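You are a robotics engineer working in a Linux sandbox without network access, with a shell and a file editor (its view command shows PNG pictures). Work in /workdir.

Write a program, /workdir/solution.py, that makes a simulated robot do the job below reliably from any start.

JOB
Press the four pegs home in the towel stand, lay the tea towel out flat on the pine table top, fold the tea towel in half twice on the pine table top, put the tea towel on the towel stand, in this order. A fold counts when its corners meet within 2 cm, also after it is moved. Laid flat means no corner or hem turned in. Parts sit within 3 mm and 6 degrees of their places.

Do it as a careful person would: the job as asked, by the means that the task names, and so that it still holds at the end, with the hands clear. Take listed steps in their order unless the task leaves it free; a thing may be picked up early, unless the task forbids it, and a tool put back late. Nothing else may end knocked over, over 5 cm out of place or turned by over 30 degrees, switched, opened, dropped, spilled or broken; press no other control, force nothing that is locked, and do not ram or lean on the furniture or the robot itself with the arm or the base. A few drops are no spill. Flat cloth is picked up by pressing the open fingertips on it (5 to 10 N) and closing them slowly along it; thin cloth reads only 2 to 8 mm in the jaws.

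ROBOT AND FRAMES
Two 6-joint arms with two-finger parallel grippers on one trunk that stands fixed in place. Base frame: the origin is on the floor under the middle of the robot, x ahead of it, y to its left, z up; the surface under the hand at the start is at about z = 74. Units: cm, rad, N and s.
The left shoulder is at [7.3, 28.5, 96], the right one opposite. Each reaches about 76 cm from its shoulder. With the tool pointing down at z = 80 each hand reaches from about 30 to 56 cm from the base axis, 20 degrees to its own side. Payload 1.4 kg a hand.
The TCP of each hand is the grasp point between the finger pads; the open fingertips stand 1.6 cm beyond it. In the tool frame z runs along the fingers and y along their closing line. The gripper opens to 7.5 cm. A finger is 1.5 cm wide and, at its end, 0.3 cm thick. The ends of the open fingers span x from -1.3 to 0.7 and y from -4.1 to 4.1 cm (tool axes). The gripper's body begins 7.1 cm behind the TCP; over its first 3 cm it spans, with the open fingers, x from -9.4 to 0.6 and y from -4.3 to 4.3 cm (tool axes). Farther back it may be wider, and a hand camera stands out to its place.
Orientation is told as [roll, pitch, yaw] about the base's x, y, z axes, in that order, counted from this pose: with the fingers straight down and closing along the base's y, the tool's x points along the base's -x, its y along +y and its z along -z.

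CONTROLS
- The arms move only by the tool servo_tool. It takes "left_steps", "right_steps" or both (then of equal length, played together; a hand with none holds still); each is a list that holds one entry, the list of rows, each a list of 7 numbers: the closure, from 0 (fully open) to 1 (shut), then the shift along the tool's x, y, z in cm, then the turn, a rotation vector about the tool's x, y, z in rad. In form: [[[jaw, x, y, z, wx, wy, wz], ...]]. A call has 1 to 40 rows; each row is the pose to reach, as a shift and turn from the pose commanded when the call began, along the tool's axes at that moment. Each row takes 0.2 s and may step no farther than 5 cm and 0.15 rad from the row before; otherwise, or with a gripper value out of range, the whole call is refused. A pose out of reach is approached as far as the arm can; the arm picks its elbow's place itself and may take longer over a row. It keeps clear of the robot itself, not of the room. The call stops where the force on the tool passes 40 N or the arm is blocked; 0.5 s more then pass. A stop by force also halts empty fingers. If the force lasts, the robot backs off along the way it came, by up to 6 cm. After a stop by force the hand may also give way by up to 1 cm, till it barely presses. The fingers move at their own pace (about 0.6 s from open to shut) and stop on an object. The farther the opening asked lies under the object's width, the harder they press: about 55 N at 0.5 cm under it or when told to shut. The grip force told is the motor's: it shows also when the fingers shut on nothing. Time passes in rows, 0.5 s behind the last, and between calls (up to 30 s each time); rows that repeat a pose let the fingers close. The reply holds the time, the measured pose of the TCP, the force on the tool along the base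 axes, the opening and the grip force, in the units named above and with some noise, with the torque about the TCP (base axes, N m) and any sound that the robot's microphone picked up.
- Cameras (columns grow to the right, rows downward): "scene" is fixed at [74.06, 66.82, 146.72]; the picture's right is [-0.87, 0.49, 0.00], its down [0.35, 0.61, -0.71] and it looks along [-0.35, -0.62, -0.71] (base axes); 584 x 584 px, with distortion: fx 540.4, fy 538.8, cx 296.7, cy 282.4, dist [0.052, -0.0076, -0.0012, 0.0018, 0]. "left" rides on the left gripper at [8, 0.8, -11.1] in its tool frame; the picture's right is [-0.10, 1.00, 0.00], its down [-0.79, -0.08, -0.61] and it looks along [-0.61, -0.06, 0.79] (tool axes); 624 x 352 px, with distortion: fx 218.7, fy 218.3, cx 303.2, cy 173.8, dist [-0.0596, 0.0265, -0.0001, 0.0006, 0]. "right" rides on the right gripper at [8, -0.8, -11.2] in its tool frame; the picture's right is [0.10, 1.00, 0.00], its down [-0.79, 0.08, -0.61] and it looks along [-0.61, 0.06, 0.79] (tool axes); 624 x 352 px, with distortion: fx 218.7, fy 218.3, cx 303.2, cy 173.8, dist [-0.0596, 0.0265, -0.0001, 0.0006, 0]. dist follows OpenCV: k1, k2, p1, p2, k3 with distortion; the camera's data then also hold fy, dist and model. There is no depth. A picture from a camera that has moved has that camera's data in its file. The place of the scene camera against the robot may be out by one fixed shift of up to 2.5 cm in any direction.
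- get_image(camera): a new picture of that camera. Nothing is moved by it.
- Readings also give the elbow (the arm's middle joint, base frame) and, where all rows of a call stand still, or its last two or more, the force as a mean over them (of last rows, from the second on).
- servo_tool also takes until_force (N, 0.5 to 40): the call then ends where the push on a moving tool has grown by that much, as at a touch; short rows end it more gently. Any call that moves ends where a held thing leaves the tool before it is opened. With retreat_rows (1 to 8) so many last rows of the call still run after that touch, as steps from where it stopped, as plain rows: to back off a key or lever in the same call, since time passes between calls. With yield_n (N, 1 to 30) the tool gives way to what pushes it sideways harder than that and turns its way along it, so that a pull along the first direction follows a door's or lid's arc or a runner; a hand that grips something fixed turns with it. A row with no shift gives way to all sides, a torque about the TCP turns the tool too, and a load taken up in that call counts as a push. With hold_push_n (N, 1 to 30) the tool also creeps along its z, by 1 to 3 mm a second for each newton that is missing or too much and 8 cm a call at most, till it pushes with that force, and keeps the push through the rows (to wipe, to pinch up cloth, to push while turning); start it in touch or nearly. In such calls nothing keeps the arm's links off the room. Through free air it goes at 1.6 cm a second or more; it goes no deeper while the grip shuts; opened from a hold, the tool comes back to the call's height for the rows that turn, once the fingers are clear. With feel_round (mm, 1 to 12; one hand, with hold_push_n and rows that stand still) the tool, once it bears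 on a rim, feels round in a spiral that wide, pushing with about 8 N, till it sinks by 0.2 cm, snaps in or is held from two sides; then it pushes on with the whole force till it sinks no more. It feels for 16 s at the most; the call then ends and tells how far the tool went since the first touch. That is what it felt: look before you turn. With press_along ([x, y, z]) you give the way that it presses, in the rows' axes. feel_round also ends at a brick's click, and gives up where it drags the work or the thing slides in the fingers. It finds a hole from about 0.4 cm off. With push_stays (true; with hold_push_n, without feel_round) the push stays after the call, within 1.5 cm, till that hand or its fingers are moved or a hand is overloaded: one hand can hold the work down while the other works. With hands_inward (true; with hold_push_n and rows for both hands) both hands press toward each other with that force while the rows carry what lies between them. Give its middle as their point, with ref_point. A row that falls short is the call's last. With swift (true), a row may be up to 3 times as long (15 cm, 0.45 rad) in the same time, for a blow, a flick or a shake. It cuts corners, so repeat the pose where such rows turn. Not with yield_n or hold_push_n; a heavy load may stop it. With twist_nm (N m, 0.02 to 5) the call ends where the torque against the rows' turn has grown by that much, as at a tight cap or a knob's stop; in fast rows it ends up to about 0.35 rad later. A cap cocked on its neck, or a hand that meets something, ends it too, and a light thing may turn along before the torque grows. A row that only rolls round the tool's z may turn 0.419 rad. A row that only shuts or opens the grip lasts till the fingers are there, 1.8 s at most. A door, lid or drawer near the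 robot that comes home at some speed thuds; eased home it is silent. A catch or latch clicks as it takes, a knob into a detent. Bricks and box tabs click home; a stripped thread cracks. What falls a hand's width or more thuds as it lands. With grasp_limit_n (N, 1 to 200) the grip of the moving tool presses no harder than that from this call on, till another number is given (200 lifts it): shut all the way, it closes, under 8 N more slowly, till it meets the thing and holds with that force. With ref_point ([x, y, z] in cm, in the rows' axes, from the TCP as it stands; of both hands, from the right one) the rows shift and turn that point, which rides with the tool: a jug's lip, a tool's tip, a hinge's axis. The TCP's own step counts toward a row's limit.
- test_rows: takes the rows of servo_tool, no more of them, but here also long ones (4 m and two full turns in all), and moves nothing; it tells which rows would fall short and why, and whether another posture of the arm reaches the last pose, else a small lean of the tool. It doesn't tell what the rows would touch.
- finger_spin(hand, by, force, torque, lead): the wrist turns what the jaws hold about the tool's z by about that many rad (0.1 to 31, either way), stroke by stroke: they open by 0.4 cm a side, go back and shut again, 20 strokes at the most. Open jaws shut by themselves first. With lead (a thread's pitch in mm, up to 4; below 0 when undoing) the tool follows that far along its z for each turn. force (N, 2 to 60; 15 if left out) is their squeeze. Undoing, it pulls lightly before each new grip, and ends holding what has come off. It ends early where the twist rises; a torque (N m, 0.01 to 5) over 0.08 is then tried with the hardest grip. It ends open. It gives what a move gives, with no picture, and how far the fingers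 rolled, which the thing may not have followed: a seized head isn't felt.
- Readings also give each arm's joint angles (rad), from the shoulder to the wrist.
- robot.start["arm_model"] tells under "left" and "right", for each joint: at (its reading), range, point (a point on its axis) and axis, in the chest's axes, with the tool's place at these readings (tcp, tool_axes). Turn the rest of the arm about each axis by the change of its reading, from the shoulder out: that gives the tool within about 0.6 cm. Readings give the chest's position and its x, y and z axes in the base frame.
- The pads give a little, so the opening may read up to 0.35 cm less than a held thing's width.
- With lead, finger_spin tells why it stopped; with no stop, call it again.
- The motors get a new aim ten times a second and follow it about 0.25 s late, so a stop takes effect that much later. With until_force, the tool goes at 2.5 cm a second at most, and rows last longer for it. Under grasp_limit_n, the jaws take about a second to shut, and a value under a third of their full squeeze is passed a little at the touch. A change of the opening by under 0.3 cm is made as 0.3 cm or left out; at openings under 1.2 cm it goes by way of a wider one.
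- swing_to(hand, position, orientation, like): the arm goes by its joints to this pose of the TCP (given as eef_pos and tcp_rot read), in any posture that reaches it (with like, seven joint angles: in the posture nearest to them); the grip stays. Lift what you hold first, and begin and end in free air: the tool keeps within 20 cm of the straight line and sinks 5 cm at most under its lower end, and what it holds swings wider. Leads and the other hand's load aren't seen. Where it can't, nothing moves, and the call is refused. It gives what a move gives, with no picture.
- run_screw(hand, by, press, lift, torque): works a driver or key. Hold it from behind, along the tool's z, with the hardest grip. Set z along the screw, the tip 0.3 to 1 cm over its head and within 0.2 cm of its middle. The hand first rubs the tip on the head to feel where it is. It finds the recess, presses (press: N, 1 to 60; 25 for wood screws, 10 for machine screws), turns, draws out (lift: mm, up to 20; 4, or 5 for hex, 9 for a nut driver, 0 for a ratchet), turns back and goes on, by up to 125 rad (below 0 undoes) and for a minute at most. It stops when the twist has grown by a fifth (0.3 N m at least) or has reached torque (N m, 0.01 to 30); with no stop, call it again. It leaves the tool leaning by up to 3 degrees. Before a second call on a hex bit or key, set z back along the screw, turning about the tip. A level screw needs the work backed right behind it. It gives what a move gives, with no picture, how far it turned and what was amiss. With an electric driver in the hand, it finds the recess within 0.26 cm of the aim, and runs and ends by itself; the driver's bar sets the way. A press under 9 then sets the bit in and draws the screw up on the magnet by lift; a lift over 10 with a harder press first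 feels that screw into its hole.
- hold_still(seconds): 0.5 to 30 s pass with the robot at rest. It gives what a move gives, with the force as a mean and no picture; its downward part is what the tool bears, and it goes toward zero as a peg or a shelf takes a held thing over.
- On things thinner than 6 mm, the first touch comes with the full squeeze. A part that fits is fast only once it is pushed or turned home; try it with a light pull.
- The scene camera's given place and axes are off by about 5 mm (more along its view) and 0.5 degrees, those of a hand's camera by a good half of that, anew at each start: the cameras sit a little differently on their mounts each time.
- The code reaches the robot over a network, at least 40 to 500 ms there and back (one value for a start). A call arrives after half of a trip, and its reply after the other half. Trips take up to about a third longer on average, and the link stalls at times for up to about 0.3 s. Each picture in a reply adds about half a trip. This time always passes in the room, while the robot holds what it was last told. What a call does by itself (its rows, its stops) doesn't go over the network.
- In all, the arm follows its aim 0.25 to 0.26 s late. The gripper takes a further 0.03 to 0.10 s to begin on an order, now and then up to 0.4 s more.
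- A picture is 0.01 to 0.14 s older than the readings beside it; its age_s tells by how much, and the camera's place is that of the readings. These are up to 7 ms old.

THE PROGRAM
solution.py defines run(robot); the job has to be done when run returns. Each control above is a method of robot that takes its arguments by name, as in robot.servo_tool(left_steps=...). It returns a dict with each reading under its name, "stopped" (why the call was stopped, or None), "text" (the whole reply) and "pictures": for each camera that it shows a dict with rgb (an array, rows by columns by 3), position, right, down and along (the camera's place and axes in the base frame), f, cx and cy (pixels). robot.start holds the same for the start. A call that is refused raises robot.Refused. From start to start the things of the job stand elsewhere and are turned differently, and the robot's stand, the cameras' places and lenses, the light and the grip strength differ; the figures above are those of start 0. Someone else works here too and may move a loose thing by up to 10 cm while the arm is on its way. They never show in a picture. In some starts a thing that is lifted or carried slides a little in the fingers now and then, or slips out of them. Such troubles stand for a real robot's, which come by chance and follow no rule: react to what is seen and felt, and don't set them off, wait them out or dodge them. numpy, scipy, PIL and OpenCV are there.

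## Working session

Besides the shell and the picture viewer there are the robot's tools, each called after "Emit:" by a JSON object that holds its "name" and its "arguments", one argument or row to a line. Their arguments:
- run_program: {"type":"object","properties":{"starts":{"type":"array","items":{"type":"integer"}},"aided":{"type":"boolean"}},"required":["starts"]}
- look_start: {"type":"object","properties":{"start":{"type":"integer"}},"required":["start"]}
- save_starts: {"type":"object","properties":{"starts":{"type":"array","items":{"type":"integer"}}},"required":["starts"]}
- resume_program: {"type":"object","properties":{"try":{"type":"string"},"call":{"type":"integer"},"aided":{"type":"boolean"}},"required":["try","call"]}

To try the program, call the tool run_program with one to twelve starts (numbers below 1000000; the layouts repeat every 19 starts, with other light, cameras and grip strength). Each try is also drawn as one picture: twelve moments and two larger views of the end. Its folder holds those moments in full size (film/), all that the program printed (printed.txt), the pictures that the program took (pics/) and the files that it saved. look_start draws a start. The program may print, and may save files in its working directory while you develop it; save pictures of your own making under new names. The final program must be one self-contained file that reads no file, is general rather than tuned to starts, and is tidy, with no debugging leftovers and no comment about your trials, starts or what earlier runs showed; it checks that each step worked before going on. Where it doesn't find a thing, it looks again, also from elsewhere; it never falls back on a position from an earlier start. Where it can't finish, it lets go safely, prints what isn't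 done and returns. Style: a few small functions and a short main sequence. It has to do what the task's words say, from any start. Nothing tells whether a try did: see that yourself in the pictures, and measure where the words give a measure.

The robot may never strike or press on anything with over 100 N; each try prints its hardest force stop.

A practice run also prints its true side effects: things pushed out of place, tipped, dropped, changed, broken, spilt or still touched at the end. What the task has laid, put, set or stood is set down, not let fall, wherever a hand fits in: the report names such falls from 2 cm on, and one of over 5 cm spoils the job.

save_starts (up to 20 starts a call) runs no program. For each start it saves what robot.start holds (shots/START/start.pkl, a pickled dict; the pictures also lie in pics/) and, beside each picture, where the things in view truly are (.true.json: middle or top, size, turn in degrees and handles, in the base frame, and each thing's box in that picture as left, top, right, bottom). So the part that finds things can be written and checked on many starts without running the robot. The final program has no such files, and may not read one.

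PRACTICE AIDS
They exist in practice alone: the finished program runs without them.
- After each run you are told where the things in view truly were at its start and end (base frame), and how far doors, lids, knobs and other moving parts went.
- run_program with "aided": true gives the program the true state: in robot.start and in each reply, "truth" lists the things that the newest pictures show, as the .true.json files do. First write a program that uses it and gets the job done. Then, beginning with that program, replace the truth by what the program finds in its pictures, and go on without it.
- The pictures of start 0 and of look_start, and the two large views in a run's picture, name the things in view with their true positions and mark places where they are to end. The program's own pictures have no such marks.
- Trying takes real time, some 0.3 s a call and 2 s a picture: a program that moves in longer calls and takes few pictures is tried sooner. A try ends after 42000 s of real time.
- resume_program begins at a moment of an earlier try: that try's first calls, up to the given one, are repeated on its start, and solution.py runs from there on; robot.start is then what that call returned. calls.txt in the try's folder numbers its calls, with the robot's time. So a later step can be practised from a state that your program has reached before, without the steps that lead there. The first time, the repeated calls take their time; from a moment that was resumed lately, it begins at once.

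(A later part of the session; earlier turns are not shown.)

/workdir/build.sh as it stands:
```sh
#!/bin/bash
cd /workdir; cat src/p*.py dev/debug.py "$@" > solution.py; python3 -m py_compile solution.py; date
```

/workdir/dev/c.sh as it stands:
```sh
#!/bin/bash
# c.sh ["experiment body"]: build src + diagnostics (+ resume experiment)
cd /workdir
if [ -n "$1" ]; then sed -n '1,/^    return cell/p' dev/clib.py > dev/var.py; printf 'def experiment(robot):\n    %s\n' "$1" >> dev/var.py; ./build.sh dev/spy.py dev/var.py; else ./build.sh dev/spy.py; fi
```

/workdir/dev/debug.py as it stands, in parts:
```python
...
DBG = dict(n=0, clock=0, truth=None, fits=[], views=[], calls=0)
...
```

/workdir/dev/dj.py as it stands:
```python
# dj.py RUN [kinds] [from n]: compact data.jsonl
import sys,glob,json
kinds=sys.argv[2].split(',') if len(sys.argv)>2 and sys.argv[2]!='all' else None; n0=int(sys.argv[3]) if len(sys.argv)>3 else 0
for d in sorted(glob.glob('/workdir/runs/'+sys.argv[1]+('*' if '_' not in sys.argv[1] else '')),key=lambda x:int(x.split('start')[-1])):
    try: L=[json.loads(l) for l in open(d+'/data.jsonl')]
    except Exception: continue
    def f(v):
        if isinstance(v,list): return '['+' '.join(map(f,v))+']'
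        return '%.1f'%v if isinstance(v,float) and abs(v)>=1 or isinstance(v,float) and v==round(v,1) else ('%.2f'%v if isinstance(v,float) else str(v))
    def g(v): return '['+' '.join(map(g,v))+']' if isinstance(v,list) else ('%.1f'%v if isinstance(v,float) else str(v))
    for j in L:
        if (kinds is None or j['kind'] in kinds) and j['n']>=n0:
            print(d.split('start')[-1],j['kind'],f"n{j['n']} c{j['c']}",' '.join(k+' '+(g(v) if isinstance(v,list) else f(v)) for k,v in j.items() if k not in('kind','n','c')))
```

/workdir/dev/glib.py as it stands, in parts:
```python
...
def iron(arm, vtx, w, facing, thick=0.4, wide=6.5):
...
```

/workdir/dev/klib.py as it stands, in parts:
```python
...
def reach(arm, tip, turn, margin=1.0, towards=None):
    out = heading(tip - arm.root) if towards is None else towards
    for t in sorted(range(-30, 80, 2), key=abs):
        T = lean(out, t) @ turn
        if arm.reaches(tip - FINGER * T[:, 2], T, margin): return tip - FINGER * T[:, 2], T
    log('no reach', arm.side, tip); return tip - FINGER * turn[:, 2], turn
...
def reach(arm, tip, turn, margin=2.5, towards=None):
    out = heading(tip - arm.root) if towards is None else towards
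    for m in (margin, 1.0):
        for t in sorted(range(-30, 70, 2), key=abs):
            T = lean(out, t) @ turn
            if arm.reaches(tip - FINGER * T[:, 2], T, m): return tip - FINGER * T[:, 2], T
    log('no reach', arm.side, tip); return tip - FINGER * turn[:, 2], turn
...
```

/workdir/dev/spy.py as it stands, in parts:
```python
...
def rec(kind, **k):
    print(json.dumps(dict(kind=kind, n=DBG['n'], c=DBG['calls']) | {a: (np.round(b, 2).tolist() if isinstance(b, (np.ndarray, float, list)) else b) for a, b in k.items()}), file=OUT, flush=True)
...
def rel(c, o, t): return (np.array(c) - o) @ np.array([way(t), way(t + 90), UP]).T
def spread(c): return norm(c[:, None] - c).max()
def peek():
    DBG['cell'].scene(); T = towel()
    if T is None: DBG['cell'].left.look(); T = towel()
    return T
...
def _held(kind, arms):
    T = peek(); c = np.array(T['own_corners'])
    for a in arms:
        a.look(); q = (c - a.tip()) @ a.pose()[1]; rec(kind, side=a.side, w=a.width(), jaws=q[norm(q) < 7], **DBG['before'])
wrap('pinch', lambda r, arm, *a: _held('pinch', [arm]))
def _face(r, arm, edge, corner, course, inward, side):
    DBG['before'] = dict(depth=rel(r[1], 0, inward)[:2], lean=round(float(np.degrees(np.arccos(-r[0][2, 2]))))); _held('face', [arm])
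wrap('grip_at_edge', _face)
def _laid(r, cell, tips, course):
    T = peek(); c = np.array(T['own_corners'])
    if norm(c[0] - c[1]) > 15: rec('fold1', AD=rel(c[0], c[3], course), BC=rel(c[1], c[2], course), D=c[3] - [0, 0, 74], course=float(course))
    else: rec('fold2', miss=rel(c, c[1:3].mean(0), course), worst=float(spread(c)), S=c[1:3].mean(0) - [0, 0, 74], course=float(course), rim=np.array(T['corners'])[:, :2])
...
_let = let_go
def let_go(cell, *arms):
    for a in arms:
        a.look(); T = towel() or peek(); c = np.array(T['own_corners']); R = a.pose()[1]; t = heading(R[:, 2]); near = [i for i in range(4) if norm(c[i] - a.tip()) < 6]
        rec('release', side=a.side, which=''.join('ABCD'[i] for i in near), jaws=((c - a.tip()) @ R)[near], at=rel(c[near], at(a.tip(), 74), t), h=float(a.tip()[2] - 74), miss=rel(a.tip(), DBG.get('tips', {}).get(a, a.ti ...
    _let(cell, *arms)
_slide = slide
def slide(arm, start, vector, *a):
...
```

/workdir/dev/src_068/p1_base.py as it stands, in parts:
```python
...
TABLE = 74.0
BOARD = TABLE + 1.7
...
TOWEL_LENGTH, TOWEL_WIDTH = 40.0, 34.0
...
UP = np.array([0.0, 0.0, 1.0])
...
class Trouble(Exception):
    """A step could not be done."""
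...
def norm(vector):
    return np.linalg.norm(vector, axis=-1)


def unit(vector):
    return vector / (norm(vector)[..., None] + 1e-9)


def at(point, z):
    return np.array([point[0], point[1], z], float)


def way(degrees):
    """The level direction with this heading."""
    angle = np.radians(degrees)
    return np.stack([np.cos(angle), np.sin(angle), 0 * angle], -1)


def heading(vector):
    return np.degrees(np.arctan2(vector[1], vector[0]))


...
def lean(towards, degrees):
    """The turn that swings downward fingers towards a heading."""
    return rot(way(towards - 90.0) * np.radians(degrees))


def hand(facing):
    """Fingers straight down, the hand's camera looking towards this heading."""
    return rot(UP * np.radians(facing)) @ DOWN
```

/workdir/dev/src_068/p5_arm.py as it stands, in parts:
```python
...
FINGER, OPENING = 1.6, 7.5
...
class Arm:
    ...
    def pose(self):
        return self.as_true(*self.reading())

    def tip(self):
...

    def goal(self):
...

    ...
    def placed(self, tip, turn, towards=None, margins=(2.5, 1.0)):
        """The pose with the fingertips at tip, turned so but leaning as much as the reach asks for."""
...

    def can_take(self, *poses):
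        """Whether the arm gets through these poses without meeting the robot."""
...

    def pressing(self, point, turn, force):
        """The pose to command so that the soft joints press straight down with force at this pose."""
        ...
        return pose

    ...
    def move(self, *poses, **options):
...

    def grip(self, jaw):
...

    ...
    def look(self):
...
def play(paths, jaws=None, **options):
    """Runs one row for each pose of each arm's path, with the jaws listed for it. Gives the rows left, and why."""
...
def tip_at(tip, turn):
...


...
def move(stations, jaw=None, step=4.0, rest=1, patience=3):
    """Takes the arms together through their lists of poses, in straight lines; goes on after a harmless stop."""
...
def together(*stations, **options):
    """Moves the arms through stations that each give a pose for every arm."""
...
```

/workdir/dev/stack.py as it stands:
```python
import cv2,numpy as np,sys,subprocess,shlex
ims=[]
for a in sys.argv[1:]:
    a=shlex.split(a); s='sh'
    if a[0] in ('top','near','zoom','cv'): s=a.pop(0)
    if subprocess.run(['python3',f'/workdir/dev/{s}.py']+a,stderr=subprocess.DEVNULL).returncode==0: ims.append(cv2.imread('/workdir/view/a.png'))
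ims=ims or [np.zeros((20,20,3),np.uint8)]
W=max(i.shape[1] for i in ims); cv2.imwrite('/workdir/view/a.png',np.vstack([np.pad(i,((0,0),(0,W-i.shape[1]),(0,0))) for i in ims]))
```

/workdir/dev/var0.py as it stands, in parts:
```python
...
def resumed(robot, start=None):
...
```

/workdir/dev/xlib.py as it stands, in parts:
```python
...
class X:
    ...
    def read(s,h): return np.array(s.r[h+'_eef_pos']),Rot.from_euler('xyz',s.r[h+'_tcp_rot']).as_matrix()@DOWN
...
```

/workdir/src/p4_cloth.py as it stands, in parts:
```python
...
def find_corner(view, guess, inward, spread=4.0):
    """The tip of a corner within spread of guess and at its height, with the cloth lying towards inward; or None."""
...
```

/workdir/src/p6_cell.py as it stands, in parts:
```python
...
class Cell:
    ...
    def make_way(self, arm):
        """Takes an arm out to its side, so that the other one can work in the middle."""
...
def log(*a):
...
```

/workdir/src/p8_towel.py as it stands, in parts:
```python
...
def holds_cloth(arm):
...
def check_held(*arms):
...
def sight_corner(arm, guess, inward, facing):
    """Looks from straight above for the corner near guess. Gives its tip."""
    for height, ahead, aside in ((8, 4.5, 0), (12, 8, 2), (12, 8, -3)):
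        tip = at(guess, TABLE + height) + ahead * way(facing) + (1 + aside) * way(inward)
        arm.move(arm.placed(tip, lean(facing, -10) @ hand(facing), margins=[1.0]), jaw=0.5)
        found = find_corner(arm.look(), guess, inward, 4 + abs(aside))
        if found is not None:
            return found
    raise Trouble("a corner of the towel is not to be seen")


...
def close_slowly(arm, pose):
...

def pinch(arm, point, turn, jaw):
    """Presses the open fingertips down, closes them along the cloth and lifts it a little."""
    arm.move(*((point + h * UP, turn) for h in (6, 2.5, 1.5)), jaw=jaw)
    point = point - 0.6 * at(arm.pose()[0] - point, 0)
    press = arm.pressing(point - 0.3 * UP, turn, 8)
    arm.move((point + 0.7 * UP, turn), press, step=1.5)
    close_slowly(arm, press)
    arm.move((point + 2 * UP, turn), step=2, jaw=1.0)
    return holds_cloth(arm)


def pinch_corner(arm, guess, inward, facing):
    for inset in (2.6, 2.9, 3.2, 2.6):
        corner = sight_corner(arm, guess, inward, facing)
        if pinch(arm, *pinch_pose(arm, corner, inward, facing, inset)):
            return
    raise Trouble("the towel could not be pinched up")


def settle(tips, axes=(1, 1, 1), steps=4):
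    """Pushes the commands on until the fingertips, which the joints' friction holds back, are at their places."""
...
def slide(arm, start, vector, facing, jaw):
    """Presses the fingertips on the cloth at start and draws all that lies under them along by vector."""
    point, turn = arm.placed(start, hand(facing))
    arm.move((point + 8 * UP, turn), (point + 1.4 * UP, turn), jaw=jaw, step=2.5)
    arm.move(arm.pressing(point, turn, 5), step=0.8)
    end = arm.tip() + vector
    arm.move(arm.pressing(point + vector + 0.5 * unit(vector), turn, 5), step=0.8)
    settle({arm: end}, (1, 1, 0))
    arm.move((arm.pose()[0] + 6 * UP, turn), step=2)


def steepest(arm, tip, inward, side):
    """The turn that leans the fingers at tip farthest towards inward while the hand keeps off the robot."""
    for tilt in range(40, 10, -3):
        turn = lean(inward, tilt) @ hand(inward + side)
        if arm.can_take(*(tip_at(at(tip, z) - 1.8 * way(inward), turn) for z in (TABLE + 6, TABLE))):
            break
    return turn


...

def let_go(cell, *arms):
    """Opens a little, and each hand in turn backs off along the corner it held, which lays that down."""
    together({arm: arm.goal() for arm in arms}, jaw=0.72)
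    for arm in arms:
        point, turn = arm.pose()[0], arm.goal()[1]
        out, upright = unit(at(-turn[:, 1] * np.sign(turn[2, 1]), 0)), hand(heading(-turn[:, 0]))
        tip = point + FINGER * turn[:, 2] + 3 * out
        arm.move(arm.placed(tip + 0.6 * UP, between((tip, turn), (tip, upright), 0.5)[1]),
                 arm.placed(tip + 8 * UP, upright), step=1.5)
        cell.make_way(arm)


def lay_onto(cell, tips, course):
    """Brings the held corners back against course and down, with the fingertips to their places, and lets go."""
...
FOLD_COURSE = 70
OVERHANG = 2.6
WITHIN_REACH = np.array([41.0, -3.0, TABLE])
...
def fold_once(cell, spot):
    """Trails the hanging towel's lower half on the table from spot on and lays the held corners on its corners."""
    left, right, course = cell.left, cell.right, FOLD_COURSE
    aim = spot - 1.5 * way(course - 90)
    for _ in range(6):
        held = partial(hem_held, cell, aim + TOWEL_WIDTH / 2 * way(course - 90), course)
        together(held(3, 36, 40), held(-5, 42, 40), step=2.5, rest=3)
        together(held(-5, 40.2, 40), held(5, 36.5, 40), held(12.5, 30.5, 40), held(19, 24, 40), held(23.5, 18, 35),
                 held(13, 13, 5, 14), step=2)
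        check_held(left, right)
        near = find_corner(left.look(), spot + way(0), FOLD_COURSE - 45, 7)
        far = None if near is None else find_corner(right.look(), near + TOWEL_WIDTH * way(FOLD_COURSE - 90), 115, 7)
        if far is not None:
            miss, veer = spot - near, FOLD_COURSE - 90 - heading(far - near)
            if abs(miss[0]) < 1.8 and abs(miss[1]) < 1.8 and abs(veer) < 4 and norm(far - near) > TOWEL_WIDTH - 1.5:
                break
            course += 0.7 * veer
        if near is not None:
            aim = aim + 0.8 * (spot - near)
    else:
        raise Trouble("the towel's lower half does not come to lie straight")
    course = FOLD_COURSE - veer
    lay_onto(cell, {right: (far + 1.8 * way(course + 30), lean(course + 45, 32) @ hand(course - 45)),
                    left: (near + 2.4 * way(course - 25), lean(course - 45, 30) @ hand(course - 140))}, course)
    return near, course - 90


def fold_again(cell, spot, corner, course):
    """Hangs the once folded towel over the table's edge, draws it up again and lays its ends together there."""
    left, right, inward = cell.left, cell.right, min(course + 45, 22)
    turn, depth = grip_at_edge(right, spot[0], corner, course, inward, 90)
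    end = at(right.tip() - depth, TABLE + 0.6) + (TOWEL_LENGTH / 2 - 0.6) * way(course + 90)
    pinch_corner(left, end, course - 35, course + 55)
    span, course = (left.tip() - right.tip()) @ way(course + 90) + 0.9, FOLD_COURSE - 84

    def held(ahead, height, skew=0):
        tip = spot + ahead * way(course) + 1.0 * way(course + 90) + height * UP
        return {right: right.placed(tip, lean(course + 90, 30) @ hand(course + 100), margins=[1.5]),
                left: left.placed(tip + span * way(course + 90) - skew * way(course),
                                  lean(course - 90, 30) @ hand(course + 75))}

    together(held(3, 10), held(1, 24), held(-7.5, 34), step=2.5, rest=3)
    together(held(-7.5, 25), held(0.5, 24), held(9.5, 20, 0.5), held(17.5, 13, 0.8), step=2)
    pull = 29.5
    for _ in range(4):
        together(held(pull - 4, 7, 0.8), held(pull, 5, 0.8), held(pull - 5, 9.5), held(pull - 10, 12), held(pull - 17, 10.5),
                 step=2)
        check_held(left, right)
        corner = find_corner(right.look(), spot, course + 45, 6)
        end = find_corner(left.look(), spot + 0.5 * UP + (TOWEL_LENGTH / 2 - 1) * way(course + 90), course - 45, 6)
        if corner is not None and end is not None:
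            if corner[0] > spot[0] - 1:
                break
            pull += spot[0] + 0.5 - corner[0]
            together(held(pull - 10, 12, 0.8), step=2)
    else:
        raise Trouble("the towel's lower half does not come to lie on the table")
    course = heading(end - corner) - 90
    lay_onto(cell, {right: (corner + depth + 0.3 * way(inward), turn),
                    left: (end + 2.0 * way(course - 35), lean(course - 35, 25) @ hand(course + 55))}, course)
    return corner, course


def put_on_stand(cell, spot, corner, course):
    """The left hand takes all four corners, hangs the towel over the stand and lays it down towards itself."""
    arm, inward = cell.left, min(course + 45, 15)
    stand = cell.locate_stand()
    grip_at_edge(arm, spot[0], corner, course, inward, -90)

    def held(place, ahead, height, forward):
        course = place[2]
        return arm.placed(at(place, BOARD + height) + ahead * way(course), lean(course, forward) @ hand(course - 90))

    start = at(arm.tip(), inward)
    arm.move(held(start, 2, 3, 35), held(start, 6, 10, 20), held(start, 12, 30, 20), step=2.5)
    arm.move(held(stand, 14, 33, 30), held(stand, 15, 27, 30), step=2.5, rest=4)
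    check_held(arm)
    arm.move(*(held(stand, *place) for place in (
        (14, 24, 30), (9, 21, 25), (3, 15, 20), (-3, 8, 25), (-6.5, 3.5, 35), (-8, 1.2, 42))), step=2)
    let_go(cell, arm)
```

```bash
cd /workdir
python3 - <<'EOF'
import re
p='src/p8_towel.py'; s=open(p).read()
a=s.index('def steepest'); b=s.index('def let_go')
s=s[:a]+'''def pat(arm, corner, inward, facing):
    """Smooths corners that curl up."""
    corner = sight_corner(arm, corner, inward, facing)
    point, turn = arm.placed(corner + 1.5 * way(inward), hand(facing))
    arm.move((point + 1.5 * way(inward) + 4 * UP, turn), (point + 1.5 * way(inward) + 1.8 * UP, turn), jaw=0.85)
    settle({arm: point + FINGER * turn[:, 2] + UP})
    arm.move(arm.pressing(at(arm.goal()[0], point[2]), turn, 8), step=1, rest=4)
    arm.move((point + 6 * UP, turn), step=2)


def scoop(arm, lip, inward, side):
    """Brings the lower finger up under the cloth that juts out at lip and closes, so that no layer is pushed in.

    Gives the place on the cloth up to which the fingertips reach."""
    def lower_finger(out, up, jaw=0.0):
        across = np.cos(np.radians(tilt)) * way(inward) + np.sin(np.radians(tilt)) * UP
        return lip - out * way(inward) + up * UP + (1 - jaw) * OPENING / 2 * across

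    for tilt in range(40, 10, -3):
        turn, start = lean(inward, tilt) @ hand(inward + side), OVERHANG + 0.9 - 2.4 * np.tan(np.radians(tilt))
        path = [tip_at(lower_finger(*place), turn) for place in ((5.3, 4), (5.3, 0), (start + 1.8, -2.4))]
        if arm.can_take(*((point - 0.5 * way(inward) - UP, turn) for point, _ in path)):
            break
    arm.move(*path, jaw=0.0, step=1.5)
    for share in (0, 0.35, 0.7, 1):
        arm.jaw = 0.45 * share
        settle({arm: lower_finger(start + share * (0.5 - start), 2.7 * share - 2.4, arm.jaw)}, steps=5)
    reached, (point, turn) = arm.tip() - lower_finger(0, 0, arm.jaw) + lip, arm.goal()
    play({arm: [(point + 0.3 * k * UP, turn) for k in range(1, 7)]}, {arm: np.linspace(arm.jaw, 1, 6)[1:]})
    arm.grip(1.0)
    check_held(arm)
    return at(reached, TABLE)


def grip_at_edge(arm, edge, corner, course, inward, side):
    """Slides a corner out over the table's edge and takes all its layers by their faces.

    Gives the hand's turn and the way from the corner to the fingertips."""
    for attempt in range(4):
        corner = sight_corner(arm, corner, course + 45, inward + side)
        miss = (edge - OVERHANG - corner[0]) * way(0)
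        if abs(miss[0]) < 0.4 or attempt == 3:
            break
        slide(arm, at(corner, TABLE + 0.5) + 8 * way(course + 45), miss, inward + side, 0.5)
        corner = corner + miss
    lip = at(corner, TABLE) + (edge - corner[0]) / way(inward)[0] * way(inward)
    depth = at(scoop(arm, lip, inward, side) - corner, 0)
    return arm.goal()[1], depth


'''+s[b:]
s=s.replace('''    end = arm.tip() + vector
    arm.move(arm.pressing(point + vector + 0.5 * unit(vector), turn, 5), step=0.8)
''','''    end = arm.tip() + vector + 0.6 * unit(vector)
    arm.move(arm.pressing(point + vector + unit(vector), turn, 5), step=0.8)
''')
s=s.replace("tip = at(guess, TABLE + height) + ahead","tip = guess + height * UP + ahead")
s=s.replace("far + 1.8 * way(course + 30)","far + 2.6 * way(course + 45)").replace("near + 2.4 * way(course - 25)","near + 2.5 * way(course - 28)")
s=s.replace('''hand(course + 55))}, course)
    return corner, course''','''hand(course + 55))}, course)
    pat(left, corner, course + 45, course - 45)
    return corner, course''')
s=s.replace('''    let_go(cell, arm)


def towel''','''    let_go(cell, arm)
    pat(arm, at(stand, BOARD + 0.3) - 11 * way(stand[2]), stand[2], stand[2] - 90)


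def towel''')
open(p,'w').write(s)
p='dev/spy.py'; s=open(p).read()
a=s.index('def _face'); b=s.index('def _laid')
s=s[:a]+'''_scoop = scoop
def scoop(arm, lip, inward, side):
    c = np.array((towel() or peek())['own_corners']); q = rel(c, lip, inward)
    try:
        r = _scoop(arm, lip, inward, side)
    finally:
        DBG['before'] = dict(at=q[norm(q) < 6], lean=round(float(np.degrees(np.arccos(-arm.goal()[1][2, 2]))))); _held('face', [arm])
    rec('reach', r=rel(r, lip, inward)[:2]); return r
_pat = pat
def pat(arm, corner, inward, facing):
    c0 = np.array(peek()['own_corners']); _pat(arm, corner, inward, facing); arm.look(); c = np.array((towel() or peek())['own_corners'])
    rec('pat', before=rel(c0, c0.mean(0), inward), after=rel(c, c0.mean(0), inward), w0=float(spread(c0)), w1=float(spread(c)))
'''+s[b:]
open(p,'w').write(s)
EOF
dev/c.sh "cell = resumed(robot, 0); spot = np.array([29.45, -9.5, 74]); put_on_stand(cell, spot, *fold_again(cell, spot, *fold_once(cell, spot)))"
```

```text
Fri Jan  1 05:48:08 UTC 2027
```

Emit:
{"name": "resume_program", "arguments": {
  "try": "071_start0",
  "call": 242,
  "aided": true
}}

```text
start 0: the program ran to its end; ended at 574 s after 136 calls; force stops 0; side effects: none; picture: runs/081_start0/film.png
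truly, at the start (base frame, cm): towel stand middle [47.8, 27.0, 74.8], turned -93.0 degrees; pine peg middle [35.9, -19.9, 77.4], turned -88.0 degrees; pine peg middle [36.2, -25.0, 77.4], turned -88.0 degrees; pine peg middle [36.4, -30.2, 77.4], turned -88.0 degrees; pine peg middle [36.6, -35.4, 77.4], turned -88.0 degrees; tea towel middle [58.4, -30.1, 75.2], its own corners [[44.1, -16.2, 74.1], [46.0, -40.5, 74.1], [71.2, -42.8, 74.1], [70.9, -19.5, 74.1]], 48% lying open; pine table top top [69.5, 40.0, 74.0], turned -90.0 degrees; towel stand top [47.8, 27.0, 75.7], turned -93.0 degrees; peg tray middle [36.3, -27.6, 74.6], turned -88.0 degrees
truly, at the end (base frame, cm): towel stand middle [47.9, 27.0, 74.8], turned -94.0 degrees; pine peg middle [59.3, 14.1, 77.5], turned -38.0 degrees; pine peg middle [34.9, 15.7, 77.5], turned -42.0 degrees; pine peg middle [60.8, 38.5, 77.5], turned 0.0 degrees; pine peg middle [36.4, 40.0, 77.5], turned 28.0 degrees; tea towel middle [48.5, 29.2, 76.7], its own corners [[37.4, 29.1, 76.7], [38.6, 28.8, 75.8], [36.4, 28.9, 75.8], [38.0, 29.8, 76.4]], 24% lying open; pine table top top [69.5, 40.0, 74.0], turned -90.0 degrees; towel stand top [47.9, 27.0, 75.7], turned -94.0 degrees; peg tray middle [36.3, -27.7, 74.6], turned -88.0 degrees
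real s 747
```

```bash
cd /workdir && python3 dev/dj.py 081 fold1,slide,face,reach,release,fold2,pat,end; tail -4 runs/081_start0/log.txt | cut -c1-200
```

```text
0 release n5 c15 side right which BC jaws [[0.3 0.1 -1.1] [1.5 -2.4 -0.3]] at [[-0.8 0.2 2.6] [-2.4 -0.8 0.4]] h 1.8 miss [-0.0 0.1 -0.0] t 73 lean 37
0 release n6 c16 side left which AD jaws [[0.6 0.2 0.3] [-0.2 -2.2 0.6]] at [[0.3 0.6 1.5] [-1.6 -0.2 0.1]] h 1.7 miss [-0.0 0.0 -0.1] t 19 lean 30
0 fold1 n7 c22 AD [-0.1 -0.3 1.3] BC [0.6 0.9 1.1] D [28.7 -8.8 0.1] course 68.8
0 slide n9 c31 asked [-1.8 -0.0] went [[-2.4 -0.1 -0.8] [-1.7 0.2 0.0] [-1.7 0.1 0.0] [-1.9 -0.3 -1.2]]
0 slide n11 c38 asked [0.5 0.0] went [[0.8 -0.3 0.4] [0.0 0.0 0.0] [0.0 0.0 0.0] [0.5 -0.1 0.8]]
0 face n14 c54 side right w 0.27 jaws [[0.7 0.1 -2.5] [0.1 0.2 -1.8]] at [[-2.4 -0.5 1.0] [-2.4 -0.3 -0.3]] lean 31
0 reach n14 c54 r [-0.4 0.1]
0 release n21 c74 side right which ABCD jaws [[0.3 0.1 -2.6] [-0.2 4.0 -0.5] [-0.0 4.4 -0.9] [-0.2 0.2 -1.9]] at [[-1.6 -0.3 4.1] [-3.5 0.5 0.1] [-4.1 0.3 0.2] [-1.2 0.2 3.5]] h 2.0 miss [0.6 0.3 0.2] t 27 lean 36
0 release n22 c75 side left which  jaws [] at [] h 2.1 miss [0.2 -0.1 0.3] t -47 lean 28
0 fold2 n23 c81 miss [[0.2 1.2 0.6] [0.2 0.3 -0.1] [-0.2 -0.3 0.1] [0.5 1.6 0.5]] worst 2.0 S [29.6 -13.9 0.1] course -4.4 rim [[45.4 -17.2] [47.0 2.6] [31.5 5.3] [29.4 -14.2]]
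0 pat n26 c90 before [[0.4 0.3 0.3] [-0.3 -0.3 -0.3] [-0.9 -0.4 -0.2] [0.8 0.4 0.2]] after [[-0.1 0.1 0.3] [-0.4 -0.1 -0.3] [-1.0 -0.2 -0.2] [0.8 0.7 0.2]] w0 2.0 w1 2.1
0 slide n29 c102 asked [-2.0 -0.0] went [[-3.0 0.2 -0.2] [-2.2 0.3 -1.7] [-2.6 0.3 -1.5] [-2.9 0.1 -0.3]]
0 slide n31 c110 asked [0.5 0.0] went [[0.7 0.2 0.2] [0.3 0.1 0.6] [0.4 0.1 0.7] [0.7 0.1 0.3]]
0 face n34 c128 side left w 0.41 jaws [[1.6 -0.1 -2.3] [1.1 -0.4 -0.0] [0.9 -0.3 -2.3] [2.3 -0.1 -1.6]] at [[-1.7 1.6 0.7] [-1.5 1.1 -1.0] [-2.3 0.8 -0.6] [-1.1 2.2 0.6]] lean 34
0 reach n34 c128 r [-0.5 0.1]
0 release n35 c132 side left which ABCD jaws [[1.2 0.2 -3.0] [0.8 -0.2 -0.8] [0.5 -0.0 -3.3] [1.9 0.1 -2.4]] at [[-1.9 1.2 5.6] [-0.7 0.8 3.7] [-2.3 0.5 5.6] [-1.6 1.9 5.0]] h 3.2 miss [6.2 41.3 1.8] t -5 lean 43
0 end n36 c136 miss [[-0.2 -0.1 0.5] [1.0 -0.3 -0.4] [-1.2 -0.3 -0.4] [0.4 0.7 0.2]] worst 2.2 centre [0.5 2.0 1.0] open 0.24
```

```bash
cd /workdir && grep -n "pat(" src/p8_towel.py; python3 dev/dj.py 081 corner,pinch 14; ls runs/081_start0/*.pkl | xargs -n1 basename | tr '\n' ' '; cat runs/081_start0/log.txt | cut -c1-160; python3 dev/stack.py "081_start0 16,23,32,36 290 table"
```

```text
79:def pat(arm, corner, inward, facing):
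330:    pat(left, corner, course + 45, course - 45)
0 corner n15 c56 which K inward -56 found [34.6 7.3] true [[-0.6 0.5 1.9]]
0 pinch n18 c63 side left w 0.18 jaws [] at [] roll -2.6 tilt 1 open 3.4
0 corner n19 c67 which BC inward 31 found [30.7 -14.2] true [[0.2 -0.1 0.1] [-0.5 -0.5 0.2]]
0 corner n20 c68 which K inward -59 found [32.1 4.0] true [[-0.5 0.4 1.8]]
0 corner n25 c84 which ABCD inward 41 found [29.3 -15.5] true [[2.2 1.6 0.7] [1.5 1.0 0.1] [0.9 0.9 0.2] [2.7 1.7 0.6]]
0 corner n28 c93 which ABCD inward 41 found [28.9 -15.1] true [[1.9 0.9 0.7] [1.6 0.7 0.1] [0.9 0.6 0.2] [2.8 1.5 0.6]]
0 corner n30 c104 which ABCD inward 41 found [26.4 -14.6] true [[1.3 1.0 0.5] [1.6 0.3 -1.6] [0.7 0.5 -1.3] [2.2 1.4 0.3]]
0 corner n32 c112 which ABCD inward 41 found [26.8 -14.6] true [[1.6 1.0 0.7] [1.6 0.5 -1.0] [0.7 0.5 -0.6] [2.4 1.3 0.6]]
v001_left.pkl v002_right.pkl v003_left.pkl v004_right.pkl v005_right.pkl v006_left.pkl v007_scene.pkl v008_right.pkl v009_right.pkl v010_right.pkl v011_right.pkl v012_right.pkl v013_scene.pkl v014_right.pkl v015_left.pkl v016_left.pkl v017_scene.pkl v018_left.pkl v019_right.pkl v020_left.pkl v021_right.pkl v022_left.pkl v023_scene.pkl v024_scene.pkl v025_left.pkl v026_left.pkl v027_scene.pkl v028_left.pkl v029_left.pkl v030_left.pkl v031_left.pkl v032_left.pkl v033_scene.pkl v034_left.pkl v035_left.pkl v036_scene.pkl 
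```

View /workdir/runs/081_start0/film.png

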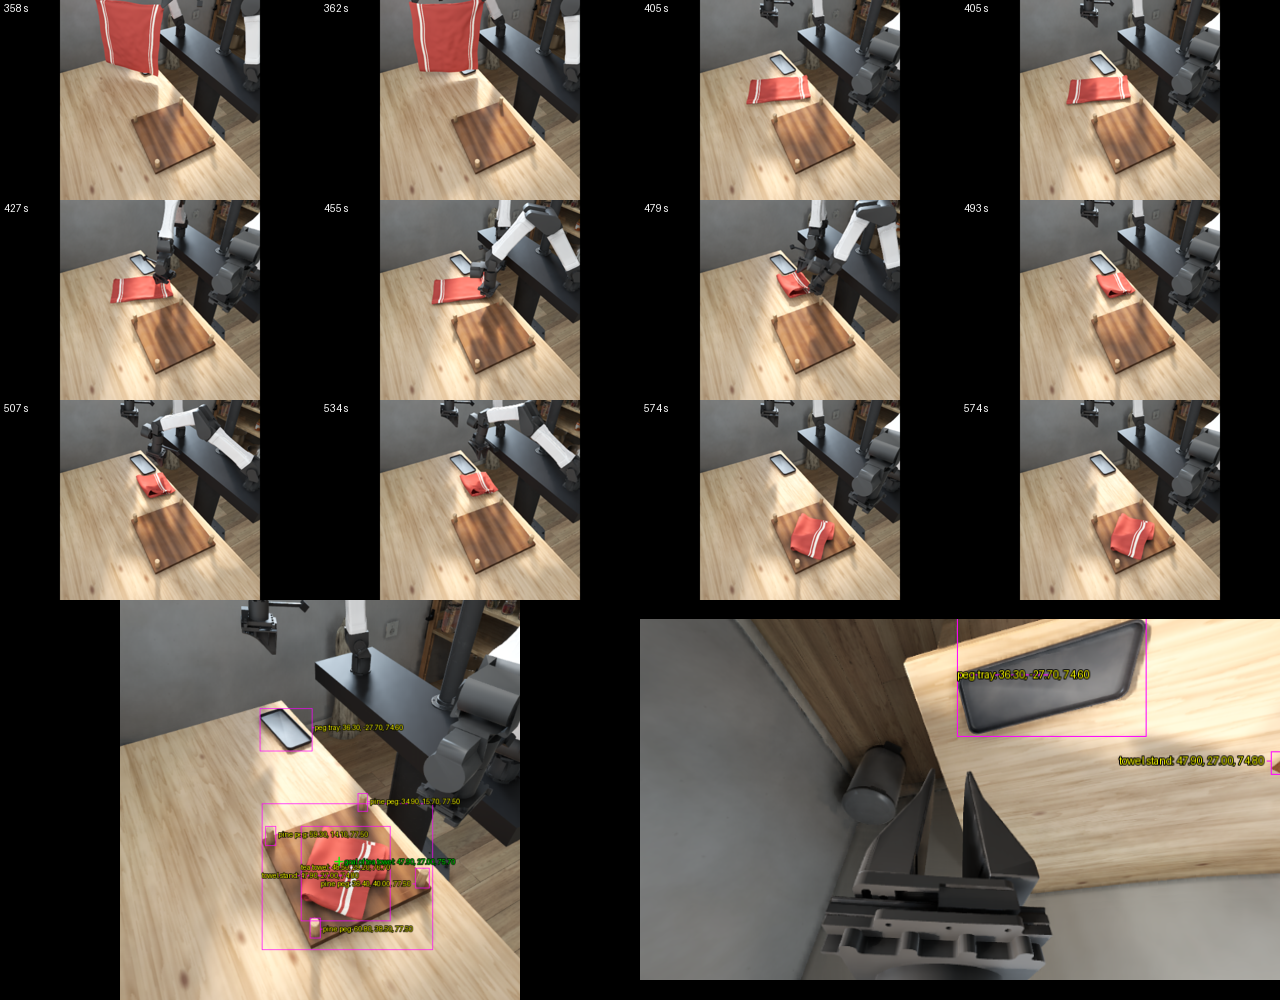

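```bash
cd /workdir && cat dev/top.py | head -20; python3 dev/stack.py "top 081_start0 7,13,23,36 300" "081_start0 15,20,25 400 full"
```

```text
# top.py RUN n,n [size] [x0,x1,y0,y1] : top-down maps with true corners
exec(open('/workdir/dev/dv.py').read())
r=sys.argv[1]; ns=[]
for p in sys.argv[2].split(','): a=list(map(int,p.split('-'))); ns+=range(a[0],a[-1]+1)
size=int(sys.argv[3]) if len(sys.argv)>3 else 250
box=list(map(float,sys.argv[4].split(','))) if len(sys.argv)>4 else [32,92,-46,14]
T=[]
for n in [n for n in ns if glob.glob(f"{rundir(r)}/v{n:03d}_*")]:
    v=saved(r,n); k=size/(box[3]-box[2]); xs=box[1]-np.arange(int((box[1]-box[0])*k))/k; ys=box[3]-np.arange(size)/k
    g=np.stack(np.meshgrid(xs,ys,indexing='ij'),-1); z=box[4] if len(box)>4 else 74.15; g=np.dstack([g,np.full(g.shape[:2],z)])
    uv=v.project(g).astype(np.float32); o=cv2.remap(v.rgb.astype(np.uint8),uv[...,0],uv[...,1],cv2.INTER_CUBIC)
    for t in v.truth or []:
        if t['name']=='tea towel':
            for c in t['own_corners']: cv2.circle(o,(int((box[3]-c[1])*k*16),int((box[1]-c[0])*k*16)),24,(0,255,0) if c[2]<78 else (0,90,255),-1,cv2.LINE_AA,4)
    cv2.putText(o,v.name[:5],(3,13),0,0.45,(0,90,255),1); T.append(o)
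show(T,min(len(T),1400//size))
```

View /workdir/view/a.png

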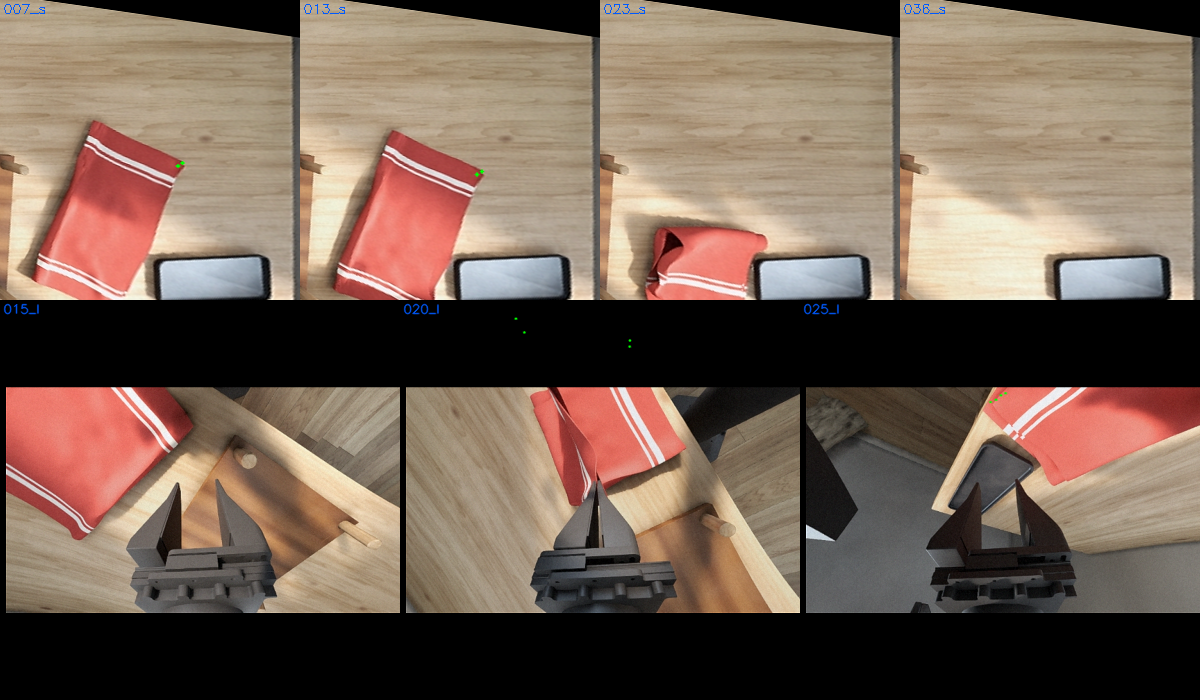

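```bash
cd /workdir && sed -n 262,267p runs/081_start0/calls.txt | cut -c1-100; sed -n '1,/^    return cell/p' dev/clib.py > dev/var0.py; cat > dev/e4.py <<'EOF'
def st(tag):
    T = peek(); c = np.array(T['own_corners'])
    print(tag, 'AD', rel(c[0], c[3], 69).round(1), 'BC', rel(c[1], c[2], 69).round(1), 'top', round(T['top_z'] - 74, 1), 'rimz', (np.array(T['corners'])[:, 2] - 74).round(1))
    return c, np.array(T['corners'])
def press(arm, tip, facing, force, stroke=np.zeros(3), jaw=0.85):
    point, turn = arm.placed(tip, hand(facing))
    arm.move((point + 7 * UP, turn), (point + 2.5 * UP, turn), jaw=jaw)
    settle({arm: tip + 2 * UP})
    p = at(arm.goal()[0], point[2])
    arm.move(arm.pressing(p, turn, force), arm.pressing(p + stroke, turn, force), step=1, rest=4)
    arm.move((arm.pose()[0] + 7 * UP, turn), step=2)
def experiment(robot):
    cell = resumed(robot, 0); L, R = cell.left, cell.right
    c, k = st('start')
    press(R, at(c[1], 74.2) + 1.2 * way(114), 24, 8); cell.make_way(R); c, k = st('B pat')
    press(R, at(c[1], 74.2) + 1.2 * way(114), 24, 16); cell.make_way(R); c, k = st('B pat hard')
    press(R, at(c[0], 74.2) + 2.6 * way(24), 114, 8); cell.make_way(R); c, k = st('A pat hinge')
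    press(R, at(c[0], 74.2) + 1.2 * way(24), 114, 8); cell.make_way(R); c, k = st('A pat')
    for s in (3, 10, 17):
        press(L, at(c[3], 74.2) + 17.2 * way(69) + s * way(-21), 69, 8, jaw=0.5); cell.make_way(L); st(f'crease {s}')
EOF
./build.sh dev/spy.py dev/var0.py dev/e4.py
```

```text
262 401.4 s servo_tool
263 405.0 s servo_tool
264 405.2 s get_image
265 409.8 s servo_tool
266 410.0 s get_image
267 412.5 s servo_tool
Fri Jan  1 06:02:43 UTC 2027
```

Emit:
{"name": "resume_program", "arguments": {
  "try": "081_start0",
  "call": 264,
  "aided": true
}}

```text
start 0: the program ran to its end; ended at 505 s after 49 calls; force stops 0; side effects: none; picture: runs/082_start0/film.png
truly, at the start (base frame, cm): towel stand middle [47.8, 27.0, 74.8], turned -93.0 degrees; pine peg middle [35.9, -19.9, 77.4], turned -88.0 degrees; pine peg middle [36.2, -25.0, 77.4], turned -88.0 degrees; pine peg middle [36.4, -30.2, 77.4], turned -88.0 degrees; pine peg middle [36.6, -35.4, 77.4], turned -88.0 degrees; tea towel middle [58.4, -30.1, 75.2], its own corners [[44.1, -16.2, 74.1], [46.0, -40.5, 74.1], [71.2, -42.8, 74.1], [70.9, -19.5, 74.1]], 48% lying open; pine table top top [69.5, 40.0, 74.0], turned -90.0 degrees; towel stand top [47.8, 27.0, 75.7], turned -93.0 degrees; peg tray middle [36.3, -27.6, 74.6], turned -88.0 degrees
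truly, at the end (base frame, cm): towel stand middle [47.9, 27.0, 74.8], turned -94.0 degrees; pine peg middle [59.3, 14.1, 77.5], turned -38.0 degrees; pine peg middle [34.9, 15.6, 77.5], turned -42.0 degrees; pine peg middle [60.8, 38.5, 77.5], turned 0.0 degrees; pine peg middle [36.4, 40.0, 77.5], turned 28.0 degrees; tea towel middle [47.2, -6.3, 74.2], its own corners [[27.9, -8.3, 74.2], [58.6, -20.4, 75.3], [59.2, -21.5, 74.3], [28.0, -8.2, 74.0]], 52% lying open; pine table top top [69.5, 40.0, 74.0], turned -90.0 degrees; towel stand top [47.9, 27.0, 75.7], turned -94.0 degrees; peg tray middle [36.3, -27.7, 74.6], turned -88.0 degrees
start AD [-0.1 -0.4  1.3] BC [0.6 0.9 1.1] top 1.9 rimz [0.3 0.1 1.9 0.1]
B pat AD [-0.1 -0.4  1.3] BC [0.5 0.8 1. ] top 1.9 rimz [0.3 0.1 1.9 0.1]
B pat hard AD [ 0.  -0.3  1.3] BC [0.6 1.  1. ] top 1.9 rimz [0.3 0.1 1.9 0.1]
A pat hinge AD [-0.1 -0.   0.1] BC [0.5 0.9 1. ] top 1.9 rimz [0.3 0.1 1.9 0.2]
A pat AD [-0.1  0.1  0.1] BC [0.5 0.9 1. ] top 1.9 rimz [0.3 0.1 1.9 0.2]
crease 3 AD [-0.1 -0.   0.1] BC [0.6 1.  1. ] top 1.7 rimz [0.3 0.1 1.1 0.2]
crease 10 AD [-0.1 -0.   0.1] BC [0.5 0.9 1. ] top 1.7 rimz [0.3 0.1 1.4 0.2]
crease 17 AD [-0.1  0.1  0.2] BC [0.8 1.  1. ] top 1.6 rimz [0.3 0.1 1.4 0.2]
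real s 177
```

```bash
cd /workdir
python3 - <<'EOF'
s=open('dev/e4.py').read()
s=s[:s.index('def experiment')]
s=s.replace("    arm.move((arm.pose()[0] + 7 * UP","    print('   tip', rel(arm.tip(), DBG['ref'][0], DBG['ref'][1]).round(1), end=' ')\n    arm.move((arm.pose()[0] + 7 * UP")
s+='''def experiment(robot):
    cell = resumed(robot, 0); L, R = cell.left, cell.right
    c, k = st('start')
    DBG['ref'] = at(c[1], 74), 114
    for inset in (5.0, 4.0, 3.0, 2.2):
        press(R, DBG['ref'][0] + 0.2 * UP + inset * way(114), 24, 8); cell.make_way(R); st(f'B {inset}')
    DBG['ref'] = at(c[0], 74), 24
    for inset in (5.0, 4.0, 1.0, 3.2, 2.0):
        press(R, DBG['ref'][0] + 0.2 * UP + inset * way(24), 114, 8); cell.make_way(R); st(f'A {inset}')
'''
open('dev/e4.py','w').write(s)
EOF
./build.sh dev/spy.py dev/var0.py dev/e4.py
```

```text
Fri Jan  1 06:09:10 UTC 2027
```

Emit:
{"name": "resume_program", "arguments": {
  "try": "081_start0",
  "call": 264,
  "aided": true
}}

```text
start 0: the program ran to its end; ended at 541 s after 64 calls; force stops 0; side effects: none; picture: runs/083_start0/film.png
truly, at the start (base frame, cm): towel stand middle [47.8, 27.0, 74.8], turned -93.0 degrees; pine peg middle [35.9, -19.9, 77.4], turned -88.0 degrees; pine peg middle [36.2, -25.0, 77.4], turned -88.0 degrees; pine peg middle [36.4, -30.2, 77.4], turned -88.0 degrees; pine peg middle [36.6, -35.4, 77.4], turned -88.0 degrees; tea towel middle [58.4, -30.1, 75.2], its own corners [[44.1, -16.2, 74.1], [46.0, -40.5, 74.1], [71.2, -42.8, 74.1], [70.9, -19.5, 74.1]], 48% lying open; pine table top top [69.5, 40.0, 74.0], turned -90.0 degrees; towel stand top [47.8, 27.0, 75.7], turned -93.0 degrees; peg tray middle [36.3, -27.6, 74.6], turned -88.0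 degrees
truly, at the end (base frame, cm): towel stand middle [47.9, 27.0, 74.8], turned -94.0 degrees; pine peg middle [59.3, 14.1, 77.5], turned -38.0 degrees; pine peg middle [34.9, 15.6, 77.5], turned -42.0 degrees; pine peg middle [60.8, 38.5, 77.5], turned 0.0 degrees; pine peg middle [36.4, 40.0, 77.5], turned 28.0 degrees; tea towel middle [47.6, -7.2, 74.3], its own corners [[28.4, -8.9, 74.2], [57.0, -22.2, 75.1], [57.6, -23.0, 74.4], [28.4, -8.8, 74.1]], 52% lying open; pine table top top [69.5, 40.0, 74.0], turned -90.0 degrees; towel stand top [47.9, 27.0, 75.7], turned -94.0 degrees; peg tray middle [36.3, -27.7, 74.6], turned -88.0 degrees
start AD [-0.1 -0.4  1.3] BC [0.6 0.9 1.1] top 1.9 rimz [0.3 0.1 1.9 0.1]
   tip [5.2 1.  0.3] B 5.0 AD [-0.1 -0.4  1.3] BC [0.6 0.9 1.1] top 1.9 rimz [0.3 0.1 1.9 0.1]
   tip [4.2 0.7 0.3] B 4.0 AD [-0.1 -0.4  1.3] BC [0.6 0.9 1.1] top 1.9 rimz [0.3 0.1 1.9 0.1]
   tip [3.2 0.8 0.3] B 3.0 AD [ 0.  -0.3  1.3] BC [0.7 0.9 1.1] top 1.9 rimz [0.3 0.1 1.9 0.1]
   tip [2.4 0.7 0.4] B 2.2 AD [ 0.  -0.3  1.3] BC [0.5 0.8 0.7] top 2.1 rimz [0.4 0.1 1.9 0.1]
   tip [4.1 0.1 0.3] A 5.0 AD [-0.2 -0.2  0.6] BC [0.5 0.8 0.7] top 2.1 rimz [0.4 0.1 1.9 0.1]
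   tip [3.1 0.  0.3] A 4.0 AD [-0.1 -0.   0.1] BC [0.5 0.8 0.7] top 2.1 rimz [0.4 0.1 1.9 0.2]
   tip [0.2 0.1 0.3] A 1.0 AD [-0.1 -0.   0.1] BC [0.5 0.8 0.7] top 2.1 rimz [0.4 0.1 1.9 0.2]
   tip [ 2.3 -0.   0.3] A 3.2 AD [-0.1 -0.   0.1] BC [0.5 0.8 0.7] top 2.1 rimz [0.4 0.1 1.9 0.2]
   tip [ 1.1 -0.   0.3] A 2.0 AD [-0.1 -0.   0.1] BC [0.5 0.8 0.7] top 2.1 rimz [0.4 0.1 1.9 0.2]
real s 217
```

```bash
cd /workdir
python3 - <<'EOF'
p='src/p8_towel.py'; s=open(p).read()
def rep(a,b):
    global s
    assert a in s, a
    s=s.replace(a,b)
a=s.index('def pinch(arm'); b=s.index('def pinch_corner')
s=s[:a]+'''def press_down(arm, point, turn, jaw):
    """Presses the fingertips on what lies at this pose. Gives the point aimed at."""
    arm.move(*((point + h * UP, turn) for h in (6, 2.5, 1.5)), jaw=jaw)
    point = point - 0.6 * at(arm.pose()[0] - point, 0)
    arm.move((point + 0.7 * UP, turn), arm.pressing(point - 0.3 * UP, turn, 8), step=1.5)
    return point


def pinch(arm, point, turn, jaw):
    """Presses the open fingertips down, closes them along the cloth and lifts it a little."""
    point = press_down(arm, point, turn, jaw)
    close_slowly(arm, arm.goal())
    arm.move((point + 2 * UP, turn), step=2, jaw=1.0)
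    return holds_cloth(arm)


'''+s[b:]
a=s.index('def pat('); b=s.index('def scoop')
s=s[:a]+'''def iron(arm, places, facing, jaw):
    """Presses the cloth flat at these places."""
    for place in places:
        point, turn = arm.placed(place, hand(facing))
        arm.move((press_down(arm, point, turn, jaw) + 5 * UP, turn), step=2)


def iron_corner(arm, corner, inward, facing):
    corner = sight_corner(arm, corner, inward, facing)
    iron(arm, [corner + inset * way(inward) + 0.3 * UP for inset in (4.0, 2.8)], facing, 0.8)


'''+s[b:]
rep("start + share * (0.5 - start)","start + share * (0.3 - start)")
rep("OVERHANG + 0.9 - 2.4","OVERHANG + 0.8 - 2.4")
rep("OVERHANG = 2.6","OVERHANG = 2.5")
rep("lip = at(corner, TABLE) + (edge - corner[0]) / way(inward)[0] * way(inward)","lip = at(corner, TABLE) + (edge - corner[0]) / way(course + 45)[0] * way(course + 45)")
rep("end = arm.tip() + vector + 0.6 * unit(vector)","end = arm.tip() + vector + max(0.7 - 0.2 * norm(vector), 0) * unit(vector)")
rep("far + 2.6 * way(course + 45)","far + 2.2 * way(course + 48)")
rep('''hand(course - 140))}, course)
    return near''','''hand(course - 140))}, course)
    iron(left, [near + (TOWEL_LENGTH / 2 - 1.7) * way(course) + d * way(course - 90) + 0.2 * UP for d in (15, 9, 3.2)],
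         course - 180, 0.6)
    cell.make_way(left)
    iron_corner(right, near, course - 45, course + 45)
    return near''')
a=s.index('    span, course = (left.tip()'); b=s.index('def put_on_stand')
s=s[:a]+'''    span, course = (left.tip() - right.tip()) @ way(course + 90) + 0.9, FOLD_COURSE - 84
    aim, pull = spot + way(course + 90), 29.5

    def held(ahead, height, skew=0):
        tip = aim + ahead * way(course) + height * UP
        return {right: right.placed(tip, lean(course + 90, 30) @ hand(course + 100), margins=[1.5]),
                left: left.placed(tip + span * way(course + 90) - skew * way(course),
                                  lean(course - 90, 30) @ hand(course + 75))}

    log('span', span)
    for _ in range(5):
        together(held(3, 12), held(1, 24), held(-7.5, 34), step=2.5, rest=3)
        together(held(-7.5, 25), held(0.5, 24), held(9.5, 20, 0.5), held(17.5, 13, 0.8), held(pull - 4, 7, 0.8),
                 held(pull, 5, 0.8), held(pull - 5, 9.5), held(pull - 10, 12), held(pull - 17, 10.5), step=2)
        check_held(left, right)
        corner = find_corner(right.look(), spot, course + 45, 7)
        end = find_corner(left.look(), spot + 0.8 * UP + (TOWEL_LENGTH / 2 - 1) * way(course + 90), course - 45, 7)
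        if corner is not None:
            miss = spot + [1, 0.5, 0] - corner
            if end is not None and miss[0] < 1.7 and abs(miss[1]) < 3:
                break
            aim, pull = aim + 0.8 * miss[1] * way(course + 90), pull + max(miss[0], 0)
    else:
        raise Trouble("the towel's lower half does not come to lie on the table")
    course = heading(end - corner) - 90
    tip = corner + depth + 0.3 * way(inward)
    lay_onto(cell, {left: (tip + (span - 1.4) * way(course + 90), lean(course - 35, 25) @ hand(course + 55)),
                    right: (tip, turn)}, course)
    iron_corner(left, corner, course + 45, course - 45)
    return corner, course


'''+s[b:]
s=s.rstrip('\n')+'''
    iron_corner(arm, at(stand, BOARD) - 11 * way(stand[2]), stand[2], stand[2] - 90)
    cell.make_way(arm)
'''
open(p,'w').write(s)
p='dev/spy.py'; s=open(p).read()
a=s.index('_pat = pat'); b=s.index('def _laid')
s=s[:a]+'''_pat = iron_corner
def iron_corner(arm, corner, inward, facing):
    c0 = np.array(peek()['own_corners']); _pat(arm, corner, inward, facing); arm.look(); T = towel() or peek(); c = np.array(T['own_corners'])
    if norm(c[0] - c[1]) > 15: rec('iron1', AD=rel(c[0], c[3], inward + 45), BC=rel(c[1], c[2], inward + 45), top=T['top_z'] - 74, rimz=np.array(T['corners'])[:, 2] - 74)
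    else: rec('iron2', at=rel(c, c[2], inward), w0=float(spread(c0)), w1=float(spread(c)), top=T['top_z'] - 74)
'''+s[b:]
rep('''    _let(cell, *arms)
''','''    together({arm: arm.goal() for arm in arms}, jaw=0.72); arms[0].look(); c1 = np.array((towel() or peek())['own_corners'])
    _let(cell, *arms); c2 = np.array(peek()['own_corners']); rec('flop', opened=c1 - c, backed=c2 - c1)
''')
open(p,'w').write(s)
EOF
dev/c.sh
```

```text
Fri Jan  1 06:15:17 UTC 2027
```

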